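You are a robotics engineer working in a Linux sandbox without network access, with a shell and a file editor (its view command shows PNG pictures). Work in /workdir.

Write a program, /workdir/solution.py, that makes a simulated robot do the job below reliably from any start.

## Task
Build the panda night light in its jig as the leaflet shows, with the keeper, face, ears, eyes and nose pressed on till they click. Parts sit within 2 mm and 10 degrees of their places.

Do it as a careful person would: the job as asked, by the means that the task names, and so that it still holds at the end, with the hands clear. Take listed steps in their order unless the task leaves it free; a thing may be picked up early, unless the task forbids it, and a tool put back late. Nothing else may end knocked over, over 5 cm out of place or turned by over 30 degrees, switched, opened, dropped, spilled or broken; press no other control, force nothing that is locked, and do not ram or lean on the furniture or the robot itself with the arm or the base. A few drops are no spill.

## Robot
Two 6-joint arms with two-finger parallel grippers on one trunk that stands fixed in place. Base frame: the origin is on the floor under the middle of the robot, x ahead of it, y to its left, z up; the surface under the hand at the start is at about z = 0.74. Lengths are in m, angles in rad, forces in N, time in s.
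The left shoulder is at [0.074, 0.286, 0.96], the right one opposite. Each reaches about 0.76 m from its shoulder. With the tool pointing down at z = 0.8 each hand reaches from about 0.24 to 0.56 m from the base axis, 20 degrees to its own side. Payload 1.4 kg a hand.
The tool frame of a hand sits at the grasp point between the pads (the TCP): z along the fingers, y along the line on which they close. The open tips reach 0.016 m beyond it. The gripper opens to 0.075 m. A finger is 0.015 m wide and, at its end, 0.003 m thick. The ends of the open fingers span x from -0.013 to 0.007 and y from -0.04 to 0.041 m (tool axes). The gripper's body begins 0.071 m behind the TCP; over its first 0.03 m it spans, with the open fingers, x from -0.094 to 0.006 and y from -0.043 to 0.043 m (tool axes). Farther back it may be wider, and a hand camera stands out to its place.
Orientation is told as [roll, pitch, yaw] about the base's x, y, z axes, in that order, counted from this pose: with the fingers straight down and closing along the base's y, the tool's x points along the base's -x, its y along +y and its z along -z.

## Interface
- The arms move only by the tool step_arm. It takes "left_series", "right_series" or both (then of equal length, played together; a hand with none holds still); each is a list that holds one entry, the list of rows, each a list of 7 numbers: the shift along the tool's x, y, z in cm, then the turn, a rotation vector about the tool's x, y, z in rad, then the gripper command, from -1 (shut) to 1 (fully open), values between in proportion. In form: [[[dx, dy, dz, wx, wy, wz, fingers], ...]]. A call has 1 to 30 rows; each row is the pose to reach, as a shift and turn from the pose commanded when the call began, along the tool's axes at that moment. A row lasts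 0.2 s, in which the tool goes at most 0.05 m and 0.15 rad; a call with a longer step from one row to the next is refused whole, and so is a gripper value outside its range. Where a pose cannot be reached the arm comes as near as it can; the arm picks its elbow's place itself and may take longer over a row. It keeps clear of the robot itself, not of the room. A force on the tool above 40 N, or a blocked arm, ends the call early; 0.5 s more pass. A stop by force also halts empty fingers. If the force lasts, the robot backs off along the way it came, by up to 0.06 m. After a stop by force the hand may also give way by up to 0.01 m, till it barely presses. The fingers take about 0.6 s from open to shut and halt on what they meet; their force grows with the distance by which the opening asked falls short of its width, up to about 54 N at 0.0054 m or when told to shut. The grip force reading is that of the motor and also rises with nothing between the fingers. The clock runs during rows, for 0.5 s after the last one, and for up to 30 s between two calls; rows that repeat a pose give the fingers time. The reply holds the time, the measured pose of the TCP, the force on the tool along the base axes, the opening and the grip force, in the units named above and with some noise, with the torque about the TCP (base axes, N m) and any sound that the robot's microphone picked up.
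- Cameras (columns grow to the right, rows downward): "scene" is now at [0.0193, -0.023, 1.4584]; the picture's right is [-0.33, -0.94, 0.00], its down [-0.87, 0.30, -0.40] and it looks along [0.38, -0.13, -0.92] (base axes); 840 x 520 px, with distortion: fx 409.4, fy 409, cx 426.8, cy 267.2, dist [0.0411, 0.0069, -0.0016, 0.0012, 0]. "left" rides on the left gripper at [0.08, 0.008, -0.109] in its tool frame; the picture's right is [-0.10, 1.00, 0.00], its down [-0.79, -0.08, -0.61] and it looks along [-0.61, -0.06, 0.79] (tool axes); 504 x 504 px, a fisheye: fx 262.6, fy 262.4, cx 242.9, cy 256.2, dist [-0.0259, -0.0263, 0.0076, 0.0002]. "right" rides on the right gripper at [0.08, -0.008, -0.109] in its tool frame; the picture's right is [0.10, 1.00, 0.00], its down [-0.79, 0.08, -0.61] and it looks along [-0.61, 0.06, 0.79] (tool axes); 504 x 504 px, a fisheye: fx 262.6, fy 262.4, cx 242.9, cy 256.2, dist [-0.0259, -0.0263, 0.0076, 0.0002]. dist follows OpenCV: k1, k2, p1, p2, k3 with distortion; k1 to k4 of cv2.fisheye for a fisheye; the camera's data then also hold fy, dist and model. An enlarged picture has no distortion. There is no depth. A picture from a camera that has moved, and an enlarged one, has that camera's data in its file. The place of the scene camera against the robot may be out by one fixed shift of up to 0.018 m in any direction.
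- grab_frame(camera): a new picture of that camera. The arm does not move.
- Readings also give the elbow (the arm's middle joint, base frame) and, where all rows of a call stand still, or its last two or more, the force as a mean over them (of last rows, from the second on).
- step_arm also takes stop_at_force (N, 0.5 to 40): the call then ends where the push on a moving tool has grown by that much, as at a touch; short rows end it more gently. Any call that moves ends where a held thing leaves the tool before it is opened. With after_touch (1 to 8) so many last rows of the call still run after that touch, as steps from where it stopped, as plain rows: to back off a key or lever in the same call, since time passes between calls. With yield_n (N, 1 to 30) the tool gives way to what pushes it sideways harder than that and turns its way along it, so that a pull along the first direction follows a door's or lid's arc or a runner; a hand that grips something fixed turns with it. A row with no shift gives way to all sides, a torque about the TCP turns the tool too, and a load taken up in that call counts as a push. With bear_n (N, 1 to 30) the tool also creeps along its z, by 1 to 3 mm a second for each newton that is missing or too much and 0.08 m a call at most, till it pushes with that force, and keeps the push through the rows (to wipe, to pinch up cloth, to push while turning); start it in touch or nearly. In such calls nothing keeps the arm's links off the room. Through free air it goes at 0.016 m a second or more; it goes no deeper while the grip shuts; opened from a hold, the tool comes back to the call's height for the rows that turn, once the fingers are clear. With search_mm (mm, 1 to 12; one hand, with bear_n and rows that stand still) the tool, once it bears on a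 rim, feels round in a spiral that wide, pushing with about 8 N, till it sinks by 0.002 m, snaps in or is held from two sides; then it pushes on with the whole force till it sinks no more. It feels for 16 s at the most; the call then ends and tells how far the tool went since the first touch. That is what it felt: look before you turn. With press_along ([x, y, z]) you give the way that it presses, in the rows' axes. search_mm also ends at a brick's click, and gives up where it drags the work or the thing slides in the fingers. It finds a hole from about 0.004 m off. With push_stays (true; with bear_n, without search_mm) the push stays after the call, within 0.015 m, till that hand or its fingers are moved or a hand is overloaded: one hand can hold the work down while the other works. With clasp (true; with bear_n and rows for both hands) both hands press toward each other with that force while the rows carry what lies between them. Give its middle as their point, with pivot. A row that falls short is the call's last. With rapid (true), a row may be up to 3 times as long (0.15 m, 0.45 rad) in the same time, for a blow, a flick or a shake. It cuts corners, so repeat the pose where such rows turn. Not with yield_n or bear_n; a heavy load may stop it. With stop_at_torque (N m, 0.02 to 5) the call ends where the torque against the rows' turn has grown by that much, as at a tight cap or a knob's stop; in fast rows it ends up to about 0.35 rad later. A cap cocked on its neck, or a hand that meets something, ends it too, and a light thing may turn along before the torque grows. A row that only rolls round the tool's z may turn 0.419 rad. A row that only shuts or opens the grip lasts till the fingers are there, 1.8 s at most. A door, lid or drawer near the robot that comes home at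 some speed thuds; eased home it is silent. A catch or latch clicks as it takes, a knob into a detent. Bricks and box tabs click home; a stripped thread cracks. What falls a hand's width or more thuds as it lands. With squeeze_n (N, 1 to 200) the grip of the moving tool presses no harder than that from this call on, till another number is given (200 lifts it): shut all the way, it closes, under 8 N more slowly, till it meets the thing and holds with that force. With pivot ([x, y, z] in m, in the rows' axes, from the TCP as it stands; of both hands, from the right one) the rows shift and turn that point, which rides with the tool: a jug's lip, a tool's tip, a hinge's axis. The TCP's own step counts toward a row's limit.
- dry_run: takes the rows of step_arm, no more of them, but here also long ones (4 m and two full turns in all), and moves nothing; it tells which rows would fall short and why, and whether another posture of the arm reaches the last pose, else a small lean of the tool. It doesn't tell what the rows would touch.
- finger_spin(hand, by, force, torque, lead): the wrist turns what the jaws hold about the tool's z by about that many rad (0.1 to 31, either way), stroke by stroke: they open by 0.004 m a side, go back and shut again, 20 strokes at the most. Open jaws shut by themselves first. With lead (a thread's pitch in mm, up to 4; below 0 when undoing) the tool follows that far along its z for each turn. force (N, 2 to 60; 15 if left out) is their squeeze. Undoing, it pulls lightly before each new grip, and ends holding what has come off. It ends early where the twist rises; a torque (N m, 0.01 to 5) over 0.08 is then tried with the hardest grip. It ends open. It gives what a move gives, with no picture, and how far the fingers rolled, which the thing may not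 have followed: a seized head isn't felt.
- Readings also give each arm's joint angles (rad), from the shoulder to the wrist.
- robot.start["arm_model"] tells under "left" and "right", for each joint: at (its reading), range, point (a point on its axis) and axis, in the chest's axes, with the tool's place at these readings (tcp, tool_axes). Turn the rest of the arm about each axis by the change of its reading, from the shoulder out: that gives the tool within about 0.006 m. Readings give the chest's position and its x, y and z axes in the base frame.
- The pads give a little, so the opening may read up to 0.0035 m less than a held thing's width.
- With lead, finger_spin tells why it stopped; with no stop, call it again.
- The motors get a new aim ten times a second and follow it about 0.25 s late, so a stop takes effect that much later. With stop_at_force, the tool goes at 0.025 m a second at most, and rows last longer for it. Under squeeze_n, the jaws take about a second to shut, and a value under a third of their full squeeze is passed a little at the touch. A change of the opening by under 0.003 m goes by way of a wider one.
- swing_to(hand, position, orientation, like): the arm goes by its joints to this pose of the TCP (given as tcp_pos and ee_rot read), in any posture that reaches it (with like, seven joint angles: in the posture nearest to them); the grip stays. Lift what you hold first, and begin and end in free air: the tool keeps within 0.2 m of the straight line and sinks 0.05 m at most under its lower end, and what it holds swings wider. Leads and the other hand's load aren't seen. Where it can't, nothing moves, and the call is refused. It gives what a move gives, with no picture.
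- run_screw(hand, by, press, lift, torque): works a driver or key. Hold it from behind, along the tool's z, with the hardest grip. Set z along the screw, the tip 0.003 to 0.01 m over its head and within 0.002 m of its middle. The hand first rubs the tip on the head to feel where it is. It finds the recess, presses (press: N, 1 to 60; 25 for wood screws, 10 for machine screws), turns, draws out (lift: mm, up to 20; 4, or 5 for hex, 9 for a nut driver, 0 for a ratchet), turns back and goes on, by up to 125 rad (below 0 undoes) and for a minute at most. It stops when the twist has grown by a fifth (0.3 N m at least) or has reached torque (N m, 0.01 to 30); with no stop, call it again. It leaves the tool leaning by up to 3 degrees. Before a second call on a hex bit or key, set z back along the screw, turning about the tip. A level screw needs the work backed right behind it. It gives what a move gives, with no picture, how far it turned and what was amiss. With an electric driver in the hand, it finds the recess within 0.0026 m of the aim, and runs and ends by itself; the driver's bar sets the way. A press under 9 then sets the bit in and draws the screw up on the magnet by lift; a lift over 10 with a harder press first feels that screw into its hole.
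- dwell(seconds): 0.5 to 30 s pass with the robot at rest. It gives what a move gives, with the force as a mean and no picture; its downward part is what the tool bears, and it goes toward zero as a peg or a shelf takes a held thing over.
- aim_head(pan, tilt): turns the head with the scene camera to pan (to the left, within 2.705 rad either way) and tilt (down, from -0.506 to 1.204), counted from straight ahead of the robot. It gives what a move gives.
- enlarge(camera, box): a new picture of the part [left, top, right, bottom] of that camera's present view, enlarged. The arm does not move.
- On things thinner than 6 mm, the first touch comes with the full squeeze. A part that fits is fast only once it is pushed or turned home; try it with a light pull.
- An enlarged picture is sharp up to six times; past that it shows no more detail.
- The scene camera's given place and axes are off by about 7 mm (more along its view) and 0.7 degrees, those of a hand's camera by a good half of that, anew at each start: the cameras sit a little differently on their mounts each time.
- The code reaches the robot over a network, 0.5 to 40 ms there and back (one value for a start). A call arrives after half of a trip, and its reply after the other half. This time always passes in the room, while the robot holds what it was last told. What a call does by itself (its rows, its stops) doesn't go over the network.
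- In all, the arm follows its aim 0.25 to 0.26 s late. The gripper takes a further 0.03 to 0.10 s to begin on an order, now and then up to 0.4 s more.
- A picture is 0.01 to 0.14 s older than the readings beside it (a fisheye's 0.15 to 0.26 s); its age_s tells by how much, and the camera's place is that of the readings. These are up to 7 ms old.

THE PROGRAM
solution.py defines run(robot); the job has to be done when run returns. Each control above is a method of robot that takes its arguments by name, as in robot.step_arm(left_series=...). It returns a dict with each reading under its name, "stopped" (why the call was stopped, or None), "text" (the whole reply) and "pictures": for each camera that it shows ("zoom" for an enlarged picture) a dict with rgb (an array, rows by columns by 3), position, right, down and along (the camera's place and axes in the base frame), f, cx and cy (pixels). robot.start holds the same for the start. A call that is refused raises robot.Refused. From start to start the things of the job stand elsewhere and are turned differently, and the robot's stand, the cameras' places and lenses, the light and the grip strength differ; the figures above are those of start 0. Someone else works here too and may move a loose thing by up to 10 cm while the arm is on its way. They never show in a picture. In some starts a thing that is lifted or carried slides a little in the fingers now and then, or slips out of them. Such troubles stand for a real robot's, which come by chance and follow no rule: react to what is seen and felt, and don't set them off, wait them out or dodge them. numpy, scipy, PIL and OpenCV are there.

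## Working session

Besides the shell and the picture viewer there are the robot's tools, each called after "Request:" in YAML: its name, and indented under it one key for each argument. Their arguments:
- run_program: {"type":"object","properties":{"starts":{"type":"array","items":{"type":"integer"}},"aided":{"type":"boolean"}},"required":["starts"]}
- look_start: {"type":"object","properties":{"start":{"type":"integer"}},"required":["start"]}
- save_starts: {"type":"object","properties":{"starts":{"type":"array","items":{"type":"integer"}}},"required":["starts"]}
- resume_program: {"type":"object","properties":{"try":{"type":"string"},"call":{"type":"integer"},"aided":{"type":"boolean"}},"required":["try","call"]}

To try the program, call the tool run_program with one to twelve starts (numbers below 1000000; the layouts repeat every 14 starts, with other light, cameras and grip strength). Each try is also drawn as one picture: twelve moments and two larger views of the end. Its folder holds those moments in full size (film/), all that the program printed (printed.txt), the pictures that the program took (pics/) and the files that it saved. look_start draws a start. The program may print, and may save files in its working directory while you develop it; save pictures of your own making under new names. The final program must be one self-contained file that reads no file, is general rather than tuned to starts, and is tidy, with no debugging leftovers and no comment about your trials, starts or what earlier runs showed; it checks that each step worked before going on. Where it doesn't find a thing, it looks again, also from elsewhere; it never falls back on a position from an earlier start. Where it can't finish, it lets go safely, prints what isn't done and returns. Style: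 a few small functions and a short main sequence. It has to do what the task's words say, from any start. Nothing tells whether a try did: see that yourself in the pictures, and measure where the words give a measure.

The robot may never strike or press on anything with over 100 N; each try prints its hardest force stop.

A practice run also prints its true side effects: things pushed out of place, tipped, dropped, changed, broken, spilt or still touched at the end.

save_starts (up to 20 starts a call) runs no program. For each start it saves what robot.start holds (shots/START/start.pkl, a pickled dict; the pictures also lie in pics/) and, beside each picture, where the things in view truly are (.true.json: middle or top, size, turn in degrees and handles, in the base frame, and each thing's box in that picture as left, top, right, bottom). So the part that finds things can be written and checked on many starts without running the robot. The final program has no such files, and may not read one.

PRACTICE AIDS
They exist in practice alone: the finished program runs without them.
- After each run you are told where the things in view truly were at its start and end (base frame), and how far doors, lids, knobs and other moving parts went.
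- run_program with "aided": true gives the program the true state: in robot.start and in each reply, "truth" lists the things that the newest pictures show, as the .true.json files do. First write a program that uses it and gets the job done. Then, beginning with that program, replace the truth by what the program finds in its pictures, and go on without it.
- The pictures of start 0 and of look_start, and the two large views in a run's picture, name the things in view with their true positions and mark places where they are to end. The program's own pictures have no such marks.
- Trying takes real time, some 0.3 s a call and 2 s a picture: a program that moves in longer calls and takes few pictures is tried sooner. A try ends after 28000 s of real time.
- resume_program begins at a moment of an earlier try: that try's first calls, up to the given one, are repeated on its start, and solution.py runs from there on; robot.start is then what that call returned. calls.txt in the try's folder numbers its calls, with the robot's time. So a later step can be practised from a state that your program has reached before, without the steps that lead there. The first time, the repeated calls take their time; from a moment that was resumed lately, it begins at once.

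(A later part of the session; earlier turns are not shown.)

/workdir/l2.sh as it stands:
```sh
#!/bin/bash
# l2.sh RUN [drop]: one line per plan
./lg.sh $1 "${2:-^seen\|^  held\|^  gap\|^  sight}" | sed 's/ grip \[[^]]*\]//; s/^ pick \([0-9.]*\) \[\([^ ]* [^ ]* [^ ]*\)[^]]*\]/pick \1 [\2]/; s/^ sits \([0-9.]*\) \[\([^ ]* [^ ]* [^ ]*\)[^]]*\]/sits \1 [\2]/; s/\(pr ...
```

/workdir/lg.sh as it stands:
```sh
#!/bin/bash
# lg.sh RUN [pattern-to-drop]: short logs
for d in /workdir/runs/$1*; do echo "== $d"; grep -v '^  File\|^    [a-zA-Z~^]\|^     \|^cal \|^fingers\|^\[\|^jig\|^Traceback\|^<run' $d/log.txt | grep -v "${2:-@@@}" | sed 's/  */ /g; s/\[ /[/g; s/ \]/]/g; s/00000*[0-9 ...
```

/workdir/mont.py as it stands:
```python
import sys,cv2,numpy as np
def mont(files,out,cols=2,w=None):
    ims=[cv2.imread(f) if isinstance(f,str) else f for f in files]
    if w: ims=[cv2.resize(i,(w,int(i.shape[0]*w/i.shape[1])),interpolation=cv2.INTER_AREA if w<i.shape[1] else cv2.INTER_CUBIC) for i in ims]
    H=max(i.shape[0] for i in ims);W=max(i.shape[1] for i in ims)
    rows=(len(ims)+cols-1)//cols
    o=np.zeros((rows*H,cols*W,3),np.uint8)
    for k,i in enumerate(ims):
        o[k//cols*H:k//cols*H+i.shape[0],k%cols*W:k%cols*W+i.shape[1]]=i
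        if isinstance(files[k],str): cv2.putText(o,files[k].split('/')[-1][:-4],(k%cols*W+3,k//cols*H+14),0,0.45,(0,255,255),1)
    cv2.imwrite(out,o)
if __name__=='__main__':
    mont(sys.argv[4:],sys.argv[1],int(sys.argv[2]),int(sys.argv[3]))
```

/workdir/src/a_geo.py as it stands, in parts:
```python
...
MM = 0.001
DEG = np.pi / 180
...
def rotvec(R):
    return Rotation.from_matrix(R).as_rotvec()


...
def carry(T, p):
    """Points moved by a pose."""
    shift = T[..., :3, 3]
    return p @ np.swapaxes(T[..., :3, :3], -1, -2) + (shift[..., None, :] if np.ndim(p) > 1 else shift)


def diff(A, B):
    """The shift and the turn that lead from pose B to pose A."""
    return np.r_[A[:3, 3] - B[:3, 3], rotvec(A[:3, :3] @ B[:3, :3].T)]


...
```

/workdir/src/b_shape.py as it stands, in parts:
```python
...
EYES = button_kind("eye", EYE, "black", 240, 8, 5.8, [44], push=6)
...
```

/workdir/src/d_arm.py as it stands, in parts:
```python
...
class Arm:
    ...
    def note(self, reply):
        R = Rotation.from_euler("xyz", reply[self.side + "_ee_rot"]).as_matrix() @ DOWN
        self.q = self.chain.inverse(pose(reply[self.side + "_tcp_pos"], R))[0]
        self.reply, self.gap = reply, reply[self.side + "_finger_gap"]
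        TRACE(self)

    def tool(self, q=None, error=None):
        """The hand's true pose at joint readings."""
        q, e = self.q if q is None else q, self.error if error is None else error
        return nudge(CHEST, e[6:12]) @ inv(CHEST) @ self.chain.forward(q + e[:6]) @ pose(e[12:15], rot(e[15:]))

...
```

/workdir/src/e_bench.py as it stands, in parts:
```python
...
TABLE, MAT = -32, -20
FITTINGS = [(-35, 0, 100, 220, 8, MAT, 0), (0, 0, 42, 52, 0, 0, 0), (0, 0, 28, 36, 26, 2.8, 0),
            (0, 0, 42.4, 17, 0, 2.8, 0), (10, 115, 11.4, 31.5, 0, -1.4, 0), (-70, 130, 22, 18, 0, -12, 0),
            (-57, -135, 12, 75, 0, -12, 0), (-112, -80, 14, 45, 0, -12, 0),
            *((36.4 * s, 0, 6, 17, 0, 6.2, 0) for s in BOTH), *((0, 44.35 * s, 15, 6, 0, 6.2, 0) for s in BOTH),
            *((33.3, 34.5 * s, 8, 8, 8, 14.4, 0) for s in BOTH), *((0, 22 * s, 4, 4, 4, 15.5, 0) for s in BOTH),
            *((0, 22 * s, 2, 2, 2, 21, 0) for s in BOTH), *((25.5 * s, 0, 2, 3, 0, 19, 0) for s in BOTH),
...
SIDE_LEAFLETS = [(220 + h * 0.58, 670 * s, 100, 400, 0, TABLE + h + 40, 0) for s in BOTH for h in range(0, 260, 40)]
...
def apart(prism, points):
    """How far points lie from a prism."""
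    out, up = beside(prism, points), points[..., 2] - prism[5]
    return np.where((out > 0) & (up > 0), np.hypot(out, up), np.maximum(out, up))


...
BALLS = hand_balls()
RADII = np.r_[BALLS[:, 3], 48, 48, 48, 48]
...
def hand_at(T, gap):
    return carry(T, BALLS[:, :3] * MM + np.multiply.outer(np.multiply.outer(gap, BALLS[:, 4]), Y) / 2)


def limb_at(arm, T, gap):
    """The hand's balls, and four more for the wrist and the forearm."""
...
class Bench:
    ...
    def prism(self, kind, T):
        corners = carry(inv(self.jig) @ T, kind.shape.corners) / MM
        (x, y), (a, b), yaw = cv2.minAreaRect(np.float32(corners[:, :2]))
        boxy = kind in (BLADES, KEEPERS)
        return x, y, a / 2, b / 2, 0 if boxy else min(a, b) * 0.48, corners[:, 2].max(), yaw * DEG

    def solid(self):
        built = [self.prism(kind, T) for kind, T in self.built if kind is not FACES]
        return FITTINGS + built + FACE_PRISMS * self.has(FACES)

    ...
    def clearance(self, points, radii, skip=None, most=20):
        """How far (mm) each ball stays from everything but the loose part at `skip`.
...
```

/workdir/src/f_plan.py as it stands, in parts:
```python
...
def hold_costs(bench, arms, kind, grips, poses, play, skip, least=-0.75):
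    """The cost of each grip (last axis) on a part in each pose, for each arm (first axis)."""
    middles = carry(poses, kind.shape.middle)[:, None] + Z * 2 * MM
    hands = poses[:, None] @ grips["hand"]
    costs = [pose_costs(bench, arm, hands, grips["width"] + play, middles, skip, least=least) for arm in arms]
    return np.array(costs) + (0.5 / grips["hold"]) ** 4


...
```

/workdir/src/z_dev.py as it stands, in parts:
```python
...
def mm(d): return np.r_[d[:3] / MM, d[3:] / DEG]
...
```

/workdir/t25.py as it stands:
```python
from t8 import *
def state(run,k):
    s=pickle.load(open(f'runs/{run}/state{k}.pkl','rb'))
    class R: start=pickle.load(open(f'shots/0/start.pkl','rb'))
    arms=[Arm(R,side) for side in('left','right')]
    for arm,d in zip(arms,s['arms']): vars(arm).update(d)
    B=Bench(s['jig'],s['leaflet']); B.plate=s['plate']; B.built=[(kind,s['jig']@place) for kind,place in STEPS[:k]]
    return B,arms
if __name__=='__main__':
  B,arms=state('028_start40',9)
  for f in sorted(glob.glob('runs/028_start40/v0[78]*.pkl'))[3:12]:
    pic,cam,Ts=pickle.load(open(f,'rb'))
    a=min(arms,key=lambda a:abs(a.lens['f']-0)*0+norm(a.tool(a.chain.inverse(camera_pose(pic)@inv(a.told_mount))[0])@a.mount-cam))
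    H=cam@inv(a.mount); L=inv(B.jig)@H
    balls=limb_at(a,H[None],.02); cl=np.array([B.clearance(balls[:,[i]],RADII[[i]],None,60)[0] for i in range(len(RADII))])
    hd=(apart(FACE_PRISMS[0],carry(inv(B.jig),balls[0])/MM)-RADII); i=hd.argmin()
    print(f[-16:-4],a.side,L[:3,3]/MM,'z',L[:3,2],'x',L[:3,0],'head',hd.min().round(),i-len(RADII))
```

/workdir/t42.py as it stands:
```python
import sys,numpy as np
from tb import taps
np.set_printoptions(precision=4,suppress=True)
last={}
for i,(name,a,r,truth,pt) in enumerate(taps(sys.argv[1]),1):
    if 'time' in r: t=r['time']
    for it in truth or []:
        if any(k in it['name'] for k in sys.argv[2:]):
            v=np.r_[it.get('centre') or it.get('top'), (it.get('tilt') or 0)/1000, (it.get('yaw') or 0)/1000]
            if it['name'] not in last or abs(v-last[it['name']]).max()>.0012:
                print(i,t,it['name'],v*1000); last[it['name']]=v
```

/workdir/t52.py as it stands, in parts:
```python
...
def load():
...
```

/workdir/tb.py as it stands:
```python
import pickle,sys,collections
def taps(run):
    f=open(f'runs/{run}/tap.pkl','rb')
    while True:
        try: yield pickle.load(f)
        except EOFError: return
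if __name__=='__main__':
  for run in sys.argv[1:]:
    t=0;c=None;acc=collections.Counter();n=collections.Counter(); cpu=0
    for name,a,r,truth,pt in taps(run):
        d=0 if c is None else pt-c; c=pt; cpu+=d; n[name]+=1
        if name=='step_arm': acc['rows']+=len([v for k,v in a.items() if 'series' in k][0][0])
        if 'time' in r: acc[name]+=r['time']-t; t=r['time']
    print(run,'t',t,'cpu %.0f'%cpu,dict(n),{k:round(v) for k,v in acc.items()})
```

```bash
cd /workdir; cat /tmp/bash_jobs.1000/710b0f4d779c/stdout; cat /tmp/bash_jobs.1000/710b0f4d779c/stderr; grep -h "^gains\|^sounds" runs/039*/log.txt
```

```text
305
start48/v032_sight 0.98 [ 0.73 -2.08  0.73 -2.08  0.73 -2.08  0.73 -2.08]
start48/v033_sight 0.97 [ 0.69 -2.5   0.69 -2.44  0.69 -2.5   0.69 -2.5 ]
start48/v045_sight 0.85 [ 0.67 -2.39  0.68 -2.39  0.74 -2.65  0.67 -2.39]
start48/v046_sight 0.85 [ 0.67 -2.39  0.67 -2.39  0.73 -2.65  0.67 -2.39]
start48/v047_sight 0.88 [ 0.65 -2.8   0.67 -2.8   0.62 -2.82  0.65 -2.8 ]
start48/v048_sight 0.89 [ 0.64 -2.81  0.64 -2.81  0.63 -2.89  0.64 -2.81]
start48/v049_sight 0.87 [ 0.66 -2.85  0.65 -2.84  0.68 -2.99  0.66 -2.85]
start48/v050_sight 0.88 [ 0.66 -2.81  0.66 -2.81  0.63 -2.98  0.66 -2.81]
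start48/v051_sight 0.87 [ 0.64 -2.82  0.65 -2.81  0.68 -2.98  0.64 -2.82]
start48/v052_sight 0.88 [ 0.65 -2.11  0.66 -2.11  0.63 -2.32  0.65 -2.11]
start48/v053_sight 0.87 [ 0.68 -2.12  0.67 -2.12  0.64 -2.32  0.68 -2.12]
start48/v078_sight 0.98 [ 0.8  -2.22  0.8  -2.22  0.8  -2.22  0.8  -2.22]
start48/v079_sight 0.99 [ 0.83 -2.13  0.83 -2.13  0.83 -2.13  0.83 -2.13]
start48/v080_sight 0.99 [ 0.83 -2.09  0.83 -2.09  0.83 -2.09  0.83 -2.09]
start48/v081_sight 0.99 [ 0.86 -2.32  0.86 -2.32  0.86 -2.32  0.86 -2.32]
start48/v082_sight 0.99 [ 0.83 -2.28  0.83 -2.28  0.83 -2.28  0.83 -2.28]
start48/v083_sight 0.99 [ 0.84 -2.26  0.84 -2.26  0.84 -2.26  0.84 -2.26]
start48/v084_sight 0.99 [ 0.85 -2.09  0.85 -2.09  0.85 -2.09  0.85 -2.09]
start48/v085_sight 0.99 [ 0.83 -2.15  0.83 -2.15  0.83 -2.15  0.83 -2.15]
start48/v086_sight 0.99 [ 0.86 -2.13  0.86 -2.13  0.86 -2.13  0.86 -2.13]
start48/v087_sight 0.99 [ 0.86 -1.87  0.86 -1.87  0.86 -1.87  0.86 -1.87]
start48/v088_sight 0.99 [ 0.83 -1.6   0.83 -1.6   0.83 -1.6   0.83 -1.6 ]
start48/v098_thumb 0.74 [ 0.53 -2.53  0.56 -2.52  0.53 -2.03  0.55  0.47]
start52/v038_sight 0.84 [0.73 1.8  0.76 1.8  0.73 1.8  0.73 1.8 ]
start52/v039_sight 0.82 [0.73 1.56 0.73 1.6  0.78 1.47 0.73 1.55]
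start52/v040_sight 0.82 [0.72 1.54 0.73 1.55 0.74 1.46 0.72 1.54]
start52/v051_sight 0.83 [0.41 1.12 0.41 1.12 0.44 3.92 0.41 1.12]
start52/v052_sight 0.82 [ 0.37  3.87  0.37  3.87  0.77 -0.79  0.54 -2.32]
start53/v030_sight 0.58 [0.57 2.78 0.62 2.75 0.59 2.79 0.57 2.78]
start53/v031_sight 0.54 [0.57 2.83 0.62 2.83 0.58 2.86 0.57 2.83]
start53/v032_sight 0.56 [0.54 3.79 0.6  3.73 0.57 3.6  0.54 3.76]
start53/v033_sight 0.57 [0.51 5.76 0.45 6.11 0.57 2.75 0.52 5.72]
start53/v041_sight 0.54 [0.63 1.5  0.65 1.52 0.61 1.49 0.63 1.5 ]
start53/v042_sits 0.94 [ 0.92 16.88  0.92 16.88  0.94 16.77  0.92 16.84]
start53/v043_thumb 0.58 [  0.61 -34.04   0.62 -33.44   0.65 -32.84   0.61 -34.04]
start53/v047_sight 0.67 [  0.7  -36.76   0.73 -36.78   0.7  -36.78   0.7  -36.76]
start53/v048_sight 0.63 [  0.7  -36.68   0.71 -36.69   0.65 -35.54   0.7  -36.68]
start53/v049_sight 0.68 [  0.77 -36.83   0.81 -36.83   0.76 -36.81   0.77 -36.83]
start53/v050_sight 0.63 [  0.76 -36.7    0.81 -36.7    0.75 -36.7    0.76 -36.7 ]
start54/v036_thumb 0.43 [0.54 0.24 0.65 2.13 0.57 2.13 0.54 0.11]
start54/v039_sight 0.68 [ 0.7  -2.51  0.72 -2.51  0.69 -2.48  0.7  -2.51]
start54/v040_sight 0.66 [ 0.67 -2.17  0.7  -2.17  0.66 -2.17  0.68 -2.17]
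start54/v041_sight 0.71 [ 0.74 -2.21  0.76 -2.17  0.72 -2.12  0.74 -2.21]
start54/v042_sight 0.64 [ 0.66 -2.04  0.73 -1.82  0.71 -1.63  0.66 -2.04]
start54/v043_sits 0.84 [ 0.81 -2.33  0.81 -2.33  0.86 -2.31  0.81 -2.33]
start54/v044_thumb 0.59 [ 0.66 -2.36  0.7  -2.35  0.67 -3.13  0.66 -2.36]
start69/v036_sight 0.64 [0.7  1.51 0.69 1.41 0.69 1.39 0.7  1.51]
start69/v037_sight 0.53 [0.67 1.71 0.72 1.72 0.66 1.68 0.67 1.71]
start69/v038_sits 0.95 [0.89 1.87 0.92 1.87 0.89 1.85 0.89 1.87]
start69/v039_thumb 0.51 [0.55 2.   0.52 4.43 0.53 3.94 0.55 1.99]
start69/v047_sight 0.57 [ 0.63 -1.4   0.59  1.91  0.61 -1.41  0.64 -1.44]
start69/v048_sight 0.54 [ 0.57 -0.91  0.55  1.52  0.63 -0.96  0.6  -2.55]
start69/v049_sight 0.61 [ 0.75 -2.46  0.79 -2.46  0.73 -2.46  0.75 -2.46]
start69/v052_sight 0.51 [ 0.64 -1.58  0.62  0.91  0.61 -0.19  0.64 -1.58]
start69/v053_sight 0.50 [ 0.55  1.76  0.64  2.11  0.61  0.6   0.63 -1.05]
start69/v057_sight 0.51 [ 0.65 -0.45  0.61  2.42  0.6   1.09  0.65 -0.45]
start69/v058_sight 0.52 [ 0.63 -0.35  0.61  2.49  0.59  1.15  0.63 -0.35]
start69/v060_sight 0.51 [0.55 2.73 0.6  2.87 0.61 1.98 0.55 2.73]
start69/v061_sight 0.52 [0.65 0.05 0.61 3.04 0.6  1.65 0.65 0.05]
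start69/v063_sight 0.53 [ 0.66 -0.91  0.63  2.41  0.65  0.75  0.66 -0.91]
start69/v065_sits 0.83 [ 0.83 -3.46  0.87 -3.47  0.88 -3.38  0.83 -3.46]
start69/v068_sight 0.58 [ 0.63 -3.35  0.59 -1.09  0.59 -3.36  0.63 -3.35]
start69/v069_sight 0.55 [ 0.55 -3.27  0.59 -3.26  0.6  -1.8   0.55 -3.27]
start69/v070_sight 0.62 [ 0.77 -3.2   0.79 -3.19  0.72 -3.22  0.77 -3.2 ]
start69/v071_sight 0.51 [ 0.63 -3.1   0.63  0.11  0.63 -3.2   0.63 -3.12]
start69/v072_sits 0.83 [ 0.79 -3.4   0.82 -3.42  0.83 -3.35  0.79 -3.4 ]
start69/v073_thumb 0.57 [ 0.68 -3.2   0.71 -3.19  0.68 -3.12  0.68 -3.2 ]
179 [0.73 0.74 0.75 0.73] [6.36 6.36 6.28 6.36]

real	14m48.422s
user	11m53.536s
sys	2m57.012s
gains [0.98 1.   1.02] [1.   1.   0.99]
gains [1.06 1.   0.98] [1.   1.   0.99]
sounds 7 0
gains [1.01 1.   1.01] [0.99 1.   1.01]
gains [1.   1.   1.01] [0.99 1.   1.01]
sounds 7 0
gains [1.   1.   1.01] [0.98 1.   1.02]
gains [1.21 1.   0.91] [0.98 1.   1.02]
sounds 7 1
gains [1.02 1.   0.99] [1.   1.   1.01]
gains [1. 1. 1.] [1.   1.   1.01]
sounds 6 0
```

```bash
cd /workdir && ./l2.sh 039_start81 | cut -c1-700 | tail -12;  ./l2.sh 039_start67 | cut -c1-600 | tail -9; python3 t42.py 039_start81 eye | awk '$5+0>585 || $6+0>585' | head -20
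```

```text
PLAN circuit board 3.7 left seat [29.76 30.] 0.0131 0 t 510.8;pick 0.98 [-1.54 2.32 1.05] 0.0201;left [0.08 -0.31 0.36];press 7.0;PECK 0 depth 5.3 6.7;sits 1.05 [0.27 -0.2 0.03];DONE circuit board 0 575.4;inspect face 0.99 [18.07 -190.66 -19.52] tilt 0
PLAN face 14.9 right mat [22.09 22.5] 0.06 0 t 591.4;pick 0.96 [0.64 -2.4 -0.28] 0.065;left [0.59 -0.04 0.38];inspect face 0.99 [-102.03 42.6 -19.78] tilt 0
PLAN face 4.4 left seat [37.49 37.5] 0.06 0 t 667.8;pick 1.03 [-0.1 3.72 0.82] 0.067;left [-0.61 0.3 -0.05];snap;press 10.0;PECK 0 depth 3.5 7.7;DONE face 1 734.6;inspect ear 0.93 [-149.27 -82.61 -25.86] tilt 0
PLAN ear 33.2 right seat [45.11 45.] 0.022 0 t 662.6;pick 0.8 [-3.18 1.97 -1.79] 0.028;left [-0.44 0.72 -0.42];PECK 0 depth 0.4 0.4 shift [-0.3 -0.29 0.09];PECK 1 depth 0.2 0.2 shift [-1.78 -0.43 -0.07];PECK 2 depth 0.6 0.6 shift [-2.66 -0.32 -0.07];PECK 3 depth -0.2 -0.2 shift [-3.3 -0.21 -0.07];PECK 4 depth -0.9 -0.9 shift [-4.16 -0.16 0.03];PECK 5 depth -0.8 -0.8 shift [-3.13 -0.9 -0.08];PECK 6 depth -8.2 -8.2 shift [-3.48 -0.53 -0.09];PECK 7 depth -1.1 -1.1 shift [-3.43 -0.5 -0.09];PECK 8 depth -3.4 -3.4 shift [-3.53 0.17 -0.1];PECK 9 depth -0.7 -0.7 shift [-2.13 1.6 -0.1];PECK 10 depth -0.4 -0.4 shift [-2.37 1.01 -0.09];PECK 11 depth -1.3 -1.3 shift [-1.3 2.04 -0.82];PECK 12 depth 0.0 0
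PLAN ear 29.5 right seat [11.82 45.] 0.022 0 t 1070.8;pick 0.81 [-1.26 -2.93 -0.77] 0.031;left [0.17 0.03 -0.23];PECK 0 depth 0.5 0.5 shift [0.25 0.3 -0.09];PECK 1 depth 1.9 1.9 shift [0.39 0.49 -0.44];sits 0.9 [0.34 0.2 0.4];thumb left [0.35 -0.46 -0.81] [-2.47 -0.32 -0.2 0.66 0.15 1.88];snap;press 10;DONE ear 1 1198.8;inspect ear 0.88 [-17.09 183.19 -14.49] tilt 0
PLAN ear 20.9 left seat [37.53 37.5] 0.022 0 t 1253.0;pick 0.77 [-3.88 2.65 -0.77] 0.034;left [0.09 0.6 0.02];PECK 0 depth 4.1 4.1 shift [0.66 -0.76 -0.37];sits 0.85 [0.62 0.61 0.74];thumb right [0.41 0.5 -0.76] [-3.38 0.64 -0.53 -0.33 0.33 -0.74];snap;press 10;DONE ear 1 1357.0;inspect eye 1.04 [-153.44 -201.05 -26.18] tilt 0
PLAN eye 9.0 left seat [30.03 30.] 0.016 0 t 1357.0;pick 1.0 [2. -3.25 2.19] 0.023;left [2.06 -0.66 0.41];snap;PECK 0 depth 5.6 5.6 shift [0.02 0. -0.01];DONE eye 1 1493.7;inspect eye 1.0 [59.83 -41.21 -14.12] tilt 0
PLAN eye 37.7 right out [44.72 45.] 0.016 0 t 1524.9;pick 0.97 [-0.63 -0.49 -0.17] 0.0195;slide [-5.14 -1.84 -5.62];left [7.13 2.91 1.02];TROUBLE the fingers do not get round the eye;inspect eye 1.07 [102.1 -35.49 -24.01] tilt 90;TROUBLE no way to take the eye;inspect eye 1.08 [101.88 -35.28 -23.98] tilt 90;TROUBLE no way to take the eye;inspect eye 1.07 [103.31 -35.29 -23.86] tilt 90;TROUBLE no way to take the eye;GAVE UP the eye is not in;inspect nose 0.96 [7.03 -122.82 -14.72] tilt 0
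PLAN nose 16.2 right seat [44.85 45.] 0.012 0 t 1716.0;pick 0.26 [-6.99 2.1 -0.22] 0.024;TROUBLE the nose is not where it was;sits 0.0 [0.84 -2.93 0.43];inspect nose 0.85 [2.16 -114.51 -14.09] tilt 90
PLAN nose 39.0 right mat [16.79 15.] 0.012 97 t 1764.1;pick 0.89 [-0.13 -1.21 0.18] 0.0155;left [-0.25 0.23 0.54];inspect nose 0.79 [-97.3 40.39 -14.02] tilt 90
PLAN nose 25.2 left mat [52.44 37.5] 0.012 0 t 1847.2;pick 0.88 [-2.23 0.63 0.3] 0.017;left [1.18 0.25 -0.41];inspect nose 0.93 [-98.34 37.35 -14.2] tilt 0
PLAN nose 7.7 left seat [22.45 22.5] 0.012 0 t 1920.9;pick 0.92 [-3.03 0.33 0.59] 0.028;left [-0.48 -0.43 1.02];press 6.0;PECK 0 depth 1.1 2.6 shift [-0.29 -0.09 -1.27];press 6.5;PECK 1 depth 5.1 6.7 shift [-3.54 -2.77 -1.31];sits 0.85 [0.57 0.32 0.58];thumb left [0.24 -0.24 -0.94] [-0.4 1.08 0.8 0.51 -0.12 -7.24];snap;DONE nose 1 2066.6;sounds 6 0;
PLAN ear 33.6 left seat [44.98 45.] 0.022 0 t 856.9;pick 0.78 [-1.3 3.88 1.42] 0.034;left [0.17 -0.28 0.45];PECK 0 depth 0.7 0.7 shift [-0.17 -0.08 0.06];PECK 1 depth 3.0 3.0 shift [0.09 -0.7 -0.16];sits 0.91 [0.5 -0.37 0.78];thumb left [0.36 -0.45 -0.81] [-2.62 -0.59 0.62 0.38 0.48 1.06];snap;press 10;DONE ear 1 990.2;inspect ear 0.93 [-148.92 -81.42 -26.6] tilt 0
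PLAN ear 20.5 left seat [37.38 37.5] 0.022 0 t 1004.0;pick 0.8 [-0.56 3.51 0.19] 0.034;left [-0.36 0.4 -0.1];PECK 0 depth 3.6 3.6 shift [0.53 -0.61 -0.33];sits 0.86 [0.1 -0.06 0.83];thumb right [0.4 0.51 -0.76] [-1.89 0.37 -0.16 0.01 0.62 -0.56];snap;press 10;DONE ear 1 1110.5;inspect eye 1.04 [-152.58 -200.11 -25.89] tilt 0
PLAN eye 8.8 left seat [29.86 30.] 0.016 0 t 1110.5;pick 1.0 [-2.23 -1.37 0.54] 0.023;left [0.71 -0.83 0.78];snap;PECK 0 depth 6.3 6.3 shift [-0.15 0. 0.09];DONE eye 1 1262.3;inspect eye 1.02 [60.39 -39.85 -13.93] tilt 0
PLAN eye 40.6 right out [52.38 52.5] 0.016 0 t 1292.9;pick 0.87 [-4.02 0.5 -0.64] 0.023;slide [-3.71 -2.07 -4.66];left [4.92 4.5 0.47];TROUBLE the fingers do not get round the eye;inspect eye 0.52 [84.2 -42.44 -24.51] tilt 180;inspect eye 0.69 [90.35 -43.95 -24.21] tilt 180;inspect ear 0.0 [68.08 -51.05 -26.] tilt 0
PLAN eye 50.6 right mat [45.04 37.5] 0.016 97 t 1400.3;pick 0.82 [-1.52 -0.17 -1.29] 0.0195;left [1.31 -0.69 0.31];inspect eye 0.87 [-93.81 3.33 -12.39] tilt 90
PLAN eye 19.8 right mat [15.01 46.] 0.016 44 t 1514.8;pick 0.78 [-1.72 0.14 -0.36] 0.0195;left [1.29 -1.03 1.53];inspect eye 1.1 [-102.01 48.95 -14.14] tilt 44
PLAN eye 6.3 left seat [6.62 37.5] 0.016 0 t 1617.2;pick 1.08 [-0.6 0.57 0.02] 0.025;left [0.09 0.52 0.04];press 6.0;PECK 0 depth 0.4 2.5 shift [-0.03 0.02 0.36];press 6.5;PECK 1 depth 0.0 7.3 shift [-2.82 0.96 0.18];sits 1.09 [0.82 0.02 0.71];thumb left [0.24 -0.24 -0.94] [-2.57 -2.02 0.54 1.09 -0.89 -4.93];snap;press 10;DONE eye 1 1761.0;inspect nose 0.91 [8.76 -123.13 -14.12] tilt 0
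PLAN nose 15.8 right mat [22.39 22.5] 0.012 0 t 1775.0;pick 0.88 [0.15 0.03 -0.22] 0.021;left [-0.18 0.96 -0.69];inspect nose 0.95 [-103.9 50.41 -13.9] tilt 0
PLAN nose 7.1 left seat [22.41 22.5] 0.012 0 t 1852.9;pick 0.99 [1.67 4.25 0.07] 0.028;left [-1.24 0.23 0.82];snap;PECK 0 depth 5.4 5.4 shift [-0.24 -0.01 -1.29];pop;sits 0.89 [-0. 0.09 0.1];thumb left [0.3 -0.17 -0.94] [-0.41 1.8 0.59 0.18 0.16 -3.89];press 10;press 14;press 18;sits 0.93 [-0.03 0.05 0.1];thumb left [0.3 -0.17 -0.94] [-0.42 1.97 0.43 0.28 0.17 -3.78];press 10;press 14;press 18;sits 0.92 [-0.08 0.04 0.14];thumb left [0.3 -0.17 -0.94] [0.18 1.58 0.4 0.24 0.13 -3.55];press 10;press 14;press 18;DONE nose 0 2063.2;sounds 7 1;thumb left [0.3 -0.17 -0.94] [0.87 1.23 1.27 0.11 0.06 -3
```

```bash
cd /workdir && sed -n '/^sounds/,$p' runs/039_start67/log.txt | cut -c1-100; grep -A4 "PLAN eye 37.7" runs/039_start81/log.txt | cut -c1-200; ls runs/039_start81/*pick.jpg | tail -6 | tr '\n' ' '; cat t33.py | head -40; cat t43.py
```

```text
sounds 7 1
  thumb left [ 0.3  -0.17 -0.94] [ 0.87  1.23  1.27  0.11  0.06 -3.44]
  press 10 z 834.1 [-1.2, 0.1, 12.6]
  press 14 z 833.2 [-2.6, 1.8, 18.9]
  press 18 z 831.8 [-4.0, 2.0, 22.8]
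  thumb left [ 0.24 -0.24 -0.94] [-2.32 -1.62  0.49  0.37  0.36 -3.71]
   text 2103.3 heard: snap
PLAN eye 37.7 right out lean [44.72 45.  ] grip [-1.95  0.   15.05] 0.016 endtilt 0 t 1524.9
  pick 0.97 [-0.63 -0.49 -0.17 -0.34  0.54  0.88] 0.0195
  slide [-5.14 -1.84 -5.62]
  left [7.13 2.91 1.02]
TROUBLE the fingers do not get round the eye
runs/039_start81/v068_pick.jpg runs/039_start81/v075_pick.jpg runs/039_start81/v080_pick.jpg runs/039_start81/v083_pick.jpg runs/039_start81/v085_pick.jpg runs/039_start81/v087_pick.jpg # hard cases with noise: t33.py name...
from t25 import *
def saved(run,k,kind,pick):
    B,arms=state(run,k); f=sorted(glob.glob(f'runs/{run}/v*_inspect.pkl'))
    for g in f[::-1] if pick[2] else f:
        T=pickle.load(open(g,'rb'))[2][0]
        if norm((inv(B.jig)@T)[:2,3]/MM-pick[:2])<9: return B,arms,[],kind,T,k
def truth(s,k,near,az=0):
    B,arms,parts=world(s,az); B.built=[(kk,B.jig@pl) for kk,pl in STEPS[:k]]; kind=STEPS[k][0]
    me=min((p for p in parts if p[0] is kind),key=lambda p:norm((inv(B.jig)@p[1])[:2,3]/MM-near))
    later={kk for kk,_ in STEPS[k:]}
    return B,arms,[p for p in parts if p is not me and p[0] in later and (p[0] is not kind or k in(5,7))],kind,me[1],k
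C={'f3':lambda:saved('030_start45',4,FACES,(-135,-184,1)),'e7':lambda:saved('030_start49',8,EYES,(-53,-275,1)),
   'k13':lambda:saved('030_start41',2,KEEPERS,(127,135,0)),'e13':lambda:saved('030_start41',8,EYES,(-42,-269,0)),
   'f9':lambda:truth(9,4,(-120,-178)),'f6':lambda:truth(6,4,(64,-152)),'e11':lambda:truth(11,8,(57,-40)),'a0':lambda:truth(0,6,(-155,-265)),'n0':lambda:truth(0,9,(-155,3)),
   'k6':lambda:truth(6,2,(77,46)),'k1':lambda:truth(1,2,(81,53)),'n1':lambda:truth(1,9,(-158,15)),'e10':lambda:truth(10,8,(63,41)),'a6':lambda:truth(6,6,(-112,-269)),
   'e3':lambda:truth(3,8,(92,63)),'f13':lambda:truth(13,4,(23,-88)),'e13b':lambda:truth(13,8,(89,34)),'n12':lambda:truth(12,9,(96,-12)),'k11':lambda:truth(11,2,(-162,114)),'e1':lambda:truth(1,8,(74,-48)),'e6':lambda:truth(6,8,(84,-73)),'k9':lambda:truth(9,2,(56,40)),'f11':lambda:truth(11,4,(20,-191))}
def first(name,n=2):
    B,arms,others,kind,T0,k=C[name](); rng=np.random.default_rng(1); out=[]
    for j in range(n):
        T=nudge(T0,np.r_[rng.normal(size=3)*[1.5,1.5,.7]*MM,rng.normal(size=3)*1.5*DEG]*(j>0))
        B.loose=[B.prism(*p) for p in others+[(kind,T)]]; t=time.process_time()
        try: m=plan_move(B,arms,kind,T,B.jig@STEPS[k][1])
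        except Trouble: out.append('NO'); continue
        g=inv(m.part)@m.hand; tk=pose_costs(B,m.arm,m.hand[None],m.width+6*MM,carry(T,kind.shape.middle)+Z*2*MM,carry(T,kind.shape.middle))[0]
        out.append(f'{m.arm.side[0]} {m.way} {m.cost:.0f} take{tk:.0f} lean{np.arccos(-m.hand[2,2]*.9999)/DEG:.0f} w{m.width/MM:.0f} roll{np.arcsin(g[2,1])/DEG:.0f} >{np.arccos(m.end[2,2]*.9999)/DEG:.0f} {time.process_time()-t:.0f}s')
    print(name,' | '.join(out),flush=True)
if __name__=='__main__':
    for name in sys.argv[1:]: first(name)
from t25 import *
from tb import taps
run=sys.argv[1]; B,arms=state(run,0); lo,hi=int(sys.argv[2]),int(sys.argv[3])
prev=None
for i,(name,a,r,truth,pt) in enumerate(taps(run),1):
    if name in('step_arm','swing_to'):
        if lo<=i<=hi and name=='step_arm':
            side='left' if 'left_series' in a else 'right'; arm=arms[side=='right']; rows=a[side+'_series'][0]
            arm.note({**prev,'text':''}); T0=arm.chain.forward(arm.q)
            print('call',i,side,r['stopped'],r[side+'_contact_force'])
            for row in rows:
                T=T0@pose(np.array(row[:3])/100,rot(np.array(row[3:6]))); q=arm.chain.inverse(T)[0]; H=arm.tool(q); L=inv(B.jig)@H
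                cl=B.clearance(limb_at(arm,H[None],(row[6]+1)*.0375),RADII,None,60)[0]
                print((L[:3,3]/MM).round(),'z',L[:3,2],'q',q,'clear %.0f'%cl.min(),cl.argmin()-len(RADII))
        prev=r
```

```bash
cd /workdir && grep -n "pick" runs/039_start81/log.txt | tail -6 | cut -c1-60; python3 mont.py /tmp/m.png 3 520 runs/039_start81/v074_inspect.jpg runs/039_start81/v075_pick.jpg runs/039_start81/v076_inspect.jpg; cat > t54.py <<'EOF'
from t25 import *
from tb import taps
run,k,lo,hi=sys.argv[1],int(sys.argv[2]),float(sys.argv[3]),float(sys.argv[4])
B,arms=state(run,k); arm=arms[1]; print('leaflet',mm(diff(B.leaflet,B.jig)))
names=[f'fit{i}' for i in range(len(FITTINGS))]+[f'built{i}' for i in range(len(B.solid())-len(FITTINGS))]+[f'back{i}' for i in range(len(B.backdrop))]
for i,(name,a,r,truth,pt) in enumerate(taps(run),1):
    if name=='step_arm' and 'right_series' in a and lo<r['time']<hi:
        arm.note({**r,'text':''}); H=arm.tool(); L=inv(B.jig)@H; balls=carry(inv(B.jig),limb_at(arm,H[None],arm.gap)[0])/MM
        D=np.array([apart(p,balls)-RADII for p in B.solid()+B.backdrop]); o=np.argsort(D.min(1))[:3]
        print(i,r['time'],'tip',(carry(L,Z*.016)/MM).round(1),'z',L[:3,2],'y',L[:3,1],r['right_contact_force'],[(names[j],round(D[j].min(),1),BALLS[min(D[j].argmin(),len(BALLS)-1),:3].round().tolist()) for j in o],[(it['centre'],it['tilt']) for it in truth or [] if 'eye' in it['name'] and it['centre'][2]<.79])
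EOF
python3 t54.py 039_start81 8 1535 1590;  python3 t54.py 039_start67 8 1305 1350
```

```text
208:  pick 1.0 [ 2.   -3.25  2.19 -0.06  0.26 -0.82] 0.023
225:  pick 0.97 [-0.63 -0.49 -0.17 -0.34  0.54  0.88] 0.0195
242:  pick 0.26 [-6.99  2.1  -0.22 -0.51  0.59 -0.03] 0.024
248:  pick 0.89 [-0.13 -1.21  0.18  0.64  0.54  0.33] 0.0155
253:  pick 0.88 [-2.23  0.63  0.3   0.24  0.86  0.82] 0.017
258:  pick 0.92 [-3.03  0.33  0.59  0.4   0.72 -0.09] 0.028
leaflet [106.    14.38 -32.     0.     0.    -6.  ]
505 1539.7 tip [ 32.1 -37.3  25.2] z [ 0.31  0.16 -0.94] y [-0.64 -0.7  -0.33] [-1.7, -0.4, -1.4] [('built8', np.float64(3.0), [-17.0, 1.0, 1.0]), ('built7', np.float64(3.9), [-17.0, 1.0, 1.0]), ('built9', np.float64(4.2), [-17.0, 1.0, 1.0])] [([0.593, 0.005, 0.759], 0)]
506 1543.8 tip [ 62.  -41.6  43.8] z [ 0.22  0.67 -0.71] y [-0.96  0.29 -0.03] [-1.9, -0.9, 1.2] [('built5', np.float64(16.4), [4.0, 1.0, 15.0]), ('fit13', np.float64(27.6), [4.0, 1.0, 15.0]), ('built7', np.float64(32.3), [4.0, 1.0, 15.0])] [([0.593, 0.005, 0.759], 0)]
507 1548.0 tip [ 61.9 -43.4   2.9] z [ 0.21  0.67 -0.71] y [-0.96  0.3  -0.01] [-0.3, 0.4, 2.7] [('built5', np.float64(5.9), [-6.0, 2.0, 1.0]), ('fit1', np.float64(6.0), [4.0, 2.0, 10.0]), ('fit13', np.float64(9.0), [-4.0, 2.0, 6.0])] [([0.593, 0.005, 0.759], 0)]
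508 1552.8 tip [ 60.9 -41.3   2.3] z [ 0.21  0.67 -0.71] y [-0.96  0.29 -0.01] [1.0, 1.0, 2.6] [('built5', np.float64(3.8), [-6.0, 2.0, 1.0]), ('fit1', np.float64(4.8), [4.0, 2.0, 10.0]), ('fit13', np.float64(7.1), [-4.0, 2.0, 6.0])] [([0.593, 0.005, 0.759], 0)]
509 1557.7 tip [ 59.6 -41.1  -0.5] z [ 0.2   0.67 -0.71] y [-0.96  0.29  0.  ] [1.1, -0.4, 2.2] [('fit1', np.float64(2.4), [4.0, 2.0, 10.0]), ('built5', np.float64(2.8), [-6.0, 2.0, 1.0]), ('fit13', np.float64(5.7), [-6.0, 2.0, 1.0])] [([0.593, 0.005, 0.759], 0)]
510 1562.5 tip [ 58.8 -41.9   0.3] z [ 0.2   0.67 -0.71] y [-0.96  0.29  0.  ] [-1.4, -0.1, 2.2] [('fit1', np.float64(2.1), [4.0, 2.0, 10.0]), ('built5', np.float64(2.7), [-4.0, 2.0, 6.0]), ('fit13', np.float64(5.6), [-4.0, 2.0, 6.0])] [([0.593, 0.005, 0.759], 0)]
512 1567.7 tip [ 64.3 -40.4 -10.5] z [ 0.2   0.68 -0.71] y [-0.96  0.27 -0.01] [1.0, 0.4, 2.0] [('fit1', np.float64(2.2), [4.0, 3.0, -5.0]), ('built5', np.float64(5.0), [-16.0, 4.0, -21.0]), ('fit0', np.float64(6.0), [4.0, 1.0, 15.0])] [([0.599, 0.005, 0.758], 40)]
513 1568.8 tip [ 63.2 -38.8 -10.5] z [ 0.2   0.68 -0.71] y [-0.96  0.27 -0.01] [3.7, 1.4, 0.9] [('fit1', np.float64(1.0), [4.0, 3.0, -5.0]), ('built5', np.float64(3.3), [-16.0, 4.0, -21.0]), ('fit0', np.float64(6.0), [4.0, 1.0, 15.0])] [([0.599, 0.005, 0.757], 44)]
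514 1570.6 tip [ 62.4 -41.2  -0.9] z [ 0.2   0.67 -0.71] y [-0.96  0.28 -0.01] [-0.5, -0.2, -2.3] [('fit1', np.float64(4.6), [4.0, 2.0, 6.0]), ('built5', np.float64(5.2), [-6.0, 2.0, 1.0]), ('fit13', np.float64(8.1), [-6.0, 2.0, 1.0])] [([0.633, 0.007, 0.748], 89)]
515 1577.0 tip [-330.  -433.6  212. ] z [-0.04  0.02 -1.  ] y [0.02 1.   0.02] [3.0, -1.2, 2.4] [('fit0', np.float64(361.5), [-84.0, 14.0, -58.0]), ('fit6', np.float64(382.8), [-84.0, 14.0, -58.0]), ('fit7', np.float64(413.2), [-84.0, 14.0, -58.0])] [([0.633, 0.006, 0.748], 90)]
518 1579.4 tip [-324.3 -438.1  234.4] z [-0.  0. -1.] y [0.03 1.   0.  ] [-0.7, 1.1, -2.0] [('fit0', np.float64(378.6), [-6.0, 1.0, 15.0]), ('fit6', np.float64(402.3), [-84.0, 14.0, -58.0]), ('fit7', np.float64(432.7), [-84.0, 14.0, -58.0])] [([0.633, 0.006, 0.748], 90)]
519 1586.4 tip [ 87.4 -51.4  13.6] z [ 0.57  0.34 -0.75] y [-0.21  0.94  0.26] [1.0, 0.1, 1.0] [('back1', np.float64(6.9), [-6.0, -1.0, 15.0]), ('back0', np.float64(13.0), [4.0, -1.0, 15.0]), ('back2', np.float64(15.7), [-21.0, -1.0, -5.0])] [([0.633, 0.006, 0.748], 90)]
leaflet [105.97  12.91 -32.     0.     0.    -4.  ]
426 1310.0 tip [ 33.6 -39.7  31. ] z [ 0.3   0.14 -0.95] y [-0.66 -0.69 -0.31] [-1.2, -2.0, -3.1] [('built5', np.float64(4.4), [-6.0, 1.0, 15.0]), ('built8', np.float64(7.3), [-13.0, 1.0, 6.0]), ('built9', np.float64(7.8), [-13.0, 1.0, 6.0])] [([0.593, 0.005, 0.759], 0)]
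427 1314.3 tip [ 64.9 -33.   40.5] z [ 0.18  0.77 -0.62] y [-0.98  0.21 -0.02] [-1.3, 0.5, 2.4] [('built5', np.float64(13.2), [4.0, 1.0, 15.0]), ('fit13', np.float64(24.3), [4.0, 1.0, 15.0]), ('built7', np.float64(28.5), [4.0, 1.0, 15.0])] [([0.593, 0.005, 0.759], 0)]
428 1318.7 tip [ 62.3 -34.    3.8] z [ 0.17  0.77 -0.61] y [-0.98  0.21  0.  ] [0.5, -0.9, 3.4] [('built5', np.float64(1.9), [-8.0, 2.0, -5.0]), ('fit13', np.float64(5.3), [4.0, 2.0, 6.0]), ('fit1', np.float64(5.6), [4.0, 2.0, 10.0])] [([0.593, 0.005, 0.759], 0)]
429 1323.4 tip [ 61.5 -34.   -1.5] z [ 0.17  0.77 -0.61] y [-0.98  0.21 -0.  ] [1.5, -0.2, 1.9] [('built5', np.float64(0.9), [-6.0, 2.0, 1.0]), ('fit1', np.float64(2.1), [4.0, 2.0, 6.0]), ('fit13', np.float64(3.9), [-6.0, 2.0, 1.0])] [([0.593, 0.005, 0.759], 0)]
430 1328.2 tip [ 59.5 -35.2  -1.1] z [ 0.16  0.77 -0.61] y [-0.98  0.22  0.01] [0.5, -0.6, 2.2] [('built5', np.float64(-0.4), [-6.0, 2.0, 1.0]), ('fit1', np.float64(0.6), [4.0, 2.0, 6.0]), ('fit13', np.float64(2.6), [-6.0, 2.0, 1.0])] [([0.593, 0.005, 0.759], 0)]
431 1332.9 tip [ 60.7 -34.4  -0.2] z [ 0.17  0.77 -0.61] y [-0.98  0.21  0.  ] [-0.1, -0.9, 1.9] [('built5', np.float64(0.3), [-6.0, 2.0, 1.0]), ('fit1', np.float64(2.0), [4.0, 2.0, 6.0]), ('fit13', np.float64(3.3), [-6.0, 2.0, 1.0])] [([0.593, 0.005, 0.759], 0)]
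433 1338.0 tip [ 61.5 -31.7  -8.6] z [ 0.17  0.78 -0.6 ] y [-0.98  0.21 -0.  ] [1.1, -0.4, 2.2] [('fit1', np.float64(-1.5), [4.0, 3.0, -5.0]), ('built5', np.float64(-0.2), [-8.0, 2.0, -5.0]), ('fit0', np.float64(1.2), [83.0, 0.0, -118.0])] [([0.594, 0.005, 0.759], 1)]
434 1339.3 tip [ 62.8 -32.1  -9.1] z [ 0.18  0.78 -0.6 ] y [-0.98  0.21 -0.01] [3.4, 0.8, 1.0] [('fit1', np.float64(-0.5), [4.0, 3.0, -5.0]), ('fit0', np.float64(-0.0), [83.0, 0.0, -118.0]), ('built5', np.float64(1.0), [-16.0, 4.0, -21.0])] [([0.602, 0.005, 0.753], 98)]
435 1340.6 tip [ 64.1 -32.4   1.1] z [ 0.18  0.78 -0.6 ] y [-0.98  0.21 -0.02] [3.8, 0.9, -2.8] [('built5', np.float64(2.3), [-8.0, 2.0, -5.0]), ('fit1', np.float64(5.5), [4.0, 2.0, 6.0]), ('fit13', np.float64(5.9), [-6.0, 2.0, 1.0])] [([0.622, 0.002, 0.747], 180)]
436 1347.0 tip [-334.  -437.4  214.8] z [-0.06  0.05 -1.  ] y [0.02 1.   0.05] [2.8, 0.0, 2.4] [('fit0', np.float64(365.9), [-84.0, 14.0, -58.0]), ('fit6', np.float64(387.3), [-84.0, 14.0, -58.0]), ('fit7', np.float64(418.0), [-84.0, 14.0, -58.0])] [([0.622, 0.002, 0.747], 180)]
```

View /tmp/m.png

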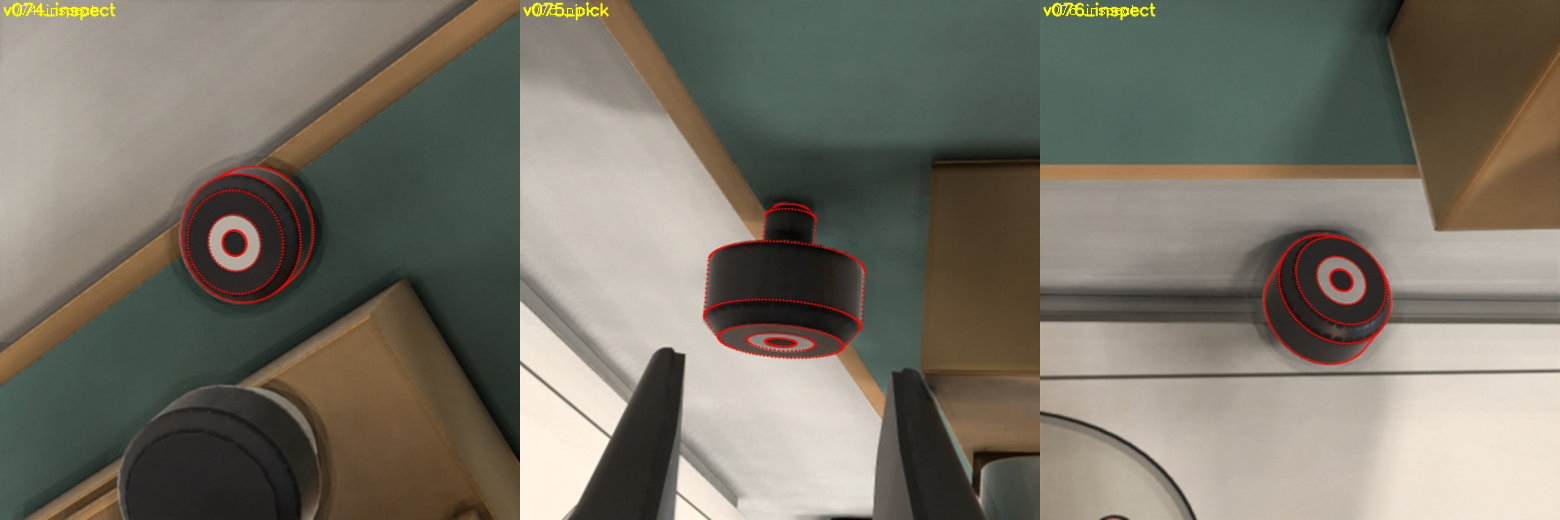

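```bash
cd /workdir && cat > t55.py <<'EOF'
from t25 import *
def show_take(tag,B,arms,kind,T):
    skip=carry(T,kind.shape.middle); B.loose=[B.prism(kind,T)]; out=[]
    for grips,play,least in ((kind.grips,6,-.75),(kind.rough,6,-.75),(kind.rough,4,-3.5)):
        c=hold_costs(B,arms,kind,grips,T@kind.spins,play*MM,skip,least); a,s,g=np.unravel_index(c.argmin(),c.shape); H=T@kind.spins[s]@grips['hand'][g]
        cl=B.clearance(hand_at(H[None],grips['width'][g]+4*MM),BALLS[:,3],skip).min()
        out.append('%.0f lean%.0f cl%.1f'%(c.min(),np.arccos(-H[2,2]*.9999)/DEG,cl))
    print(tag,out,flush=True)
P=lambda f:pickle.load(open(f,'rb'))[2][0]
for k in (0,5,8):
    B,arms=state('039_start81',k); show_take(k,B,arms,EYES,P('runs/039_start81/v074_inspect.pkl'))
T=P('runs/039_start81/v076_inspect.pkl'); show_take('foot',B,arms,EYES,T)
L=inv(B.jig)@B.leaflet; yaw=rotvec(L[:3,:3])[2]; hs=np.r_[0,4,8,13,20,30,np.arange(40,280,20)]*MM
B.backdrop=[(*carry(L,X*(0.1+h*.58))[:2]/MM,100,210,0,TABLE+top/MM,yaw) for h,top in zip(hs,hs[1:])]+SIDE_LEAFLETS
show_take('foot fine',B,arms,EYES,T); print((inv(B.leaflet)@T)[:3]/[1,1,1,MM])
EOF
time python3 t55.py
```

```text
0 ['30 lean45 cl-0.4', '16 lean48 cl0.3', '14 lean45 cl-0.8']
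5 ['inf lean173 cl-140.3', '16 lean48 cl0.3', '14 lean45 cl-0.8']
8 ['inf lean173 cl-140.3', 'inf lean173 cl-140.3', '14 lean45 cl-0.8']
foot ['inf lean83 cl-99.0', 'inf lean83 cl-99.0', 'inf lean83 cl-99.0']
foot fine ['inf lean83 cl-99.0', 'inf lean83 cl-99.0', '40 lean47 cl-2.8']
[[ -0.     0.05  -1.     1.44]
 [ -0.    -1.    -0.05 -50.43]
 [ -1.     0.     0.     7.99]]
real	0m6.160s
user	0m5.969s
sys	0m0.180s
```

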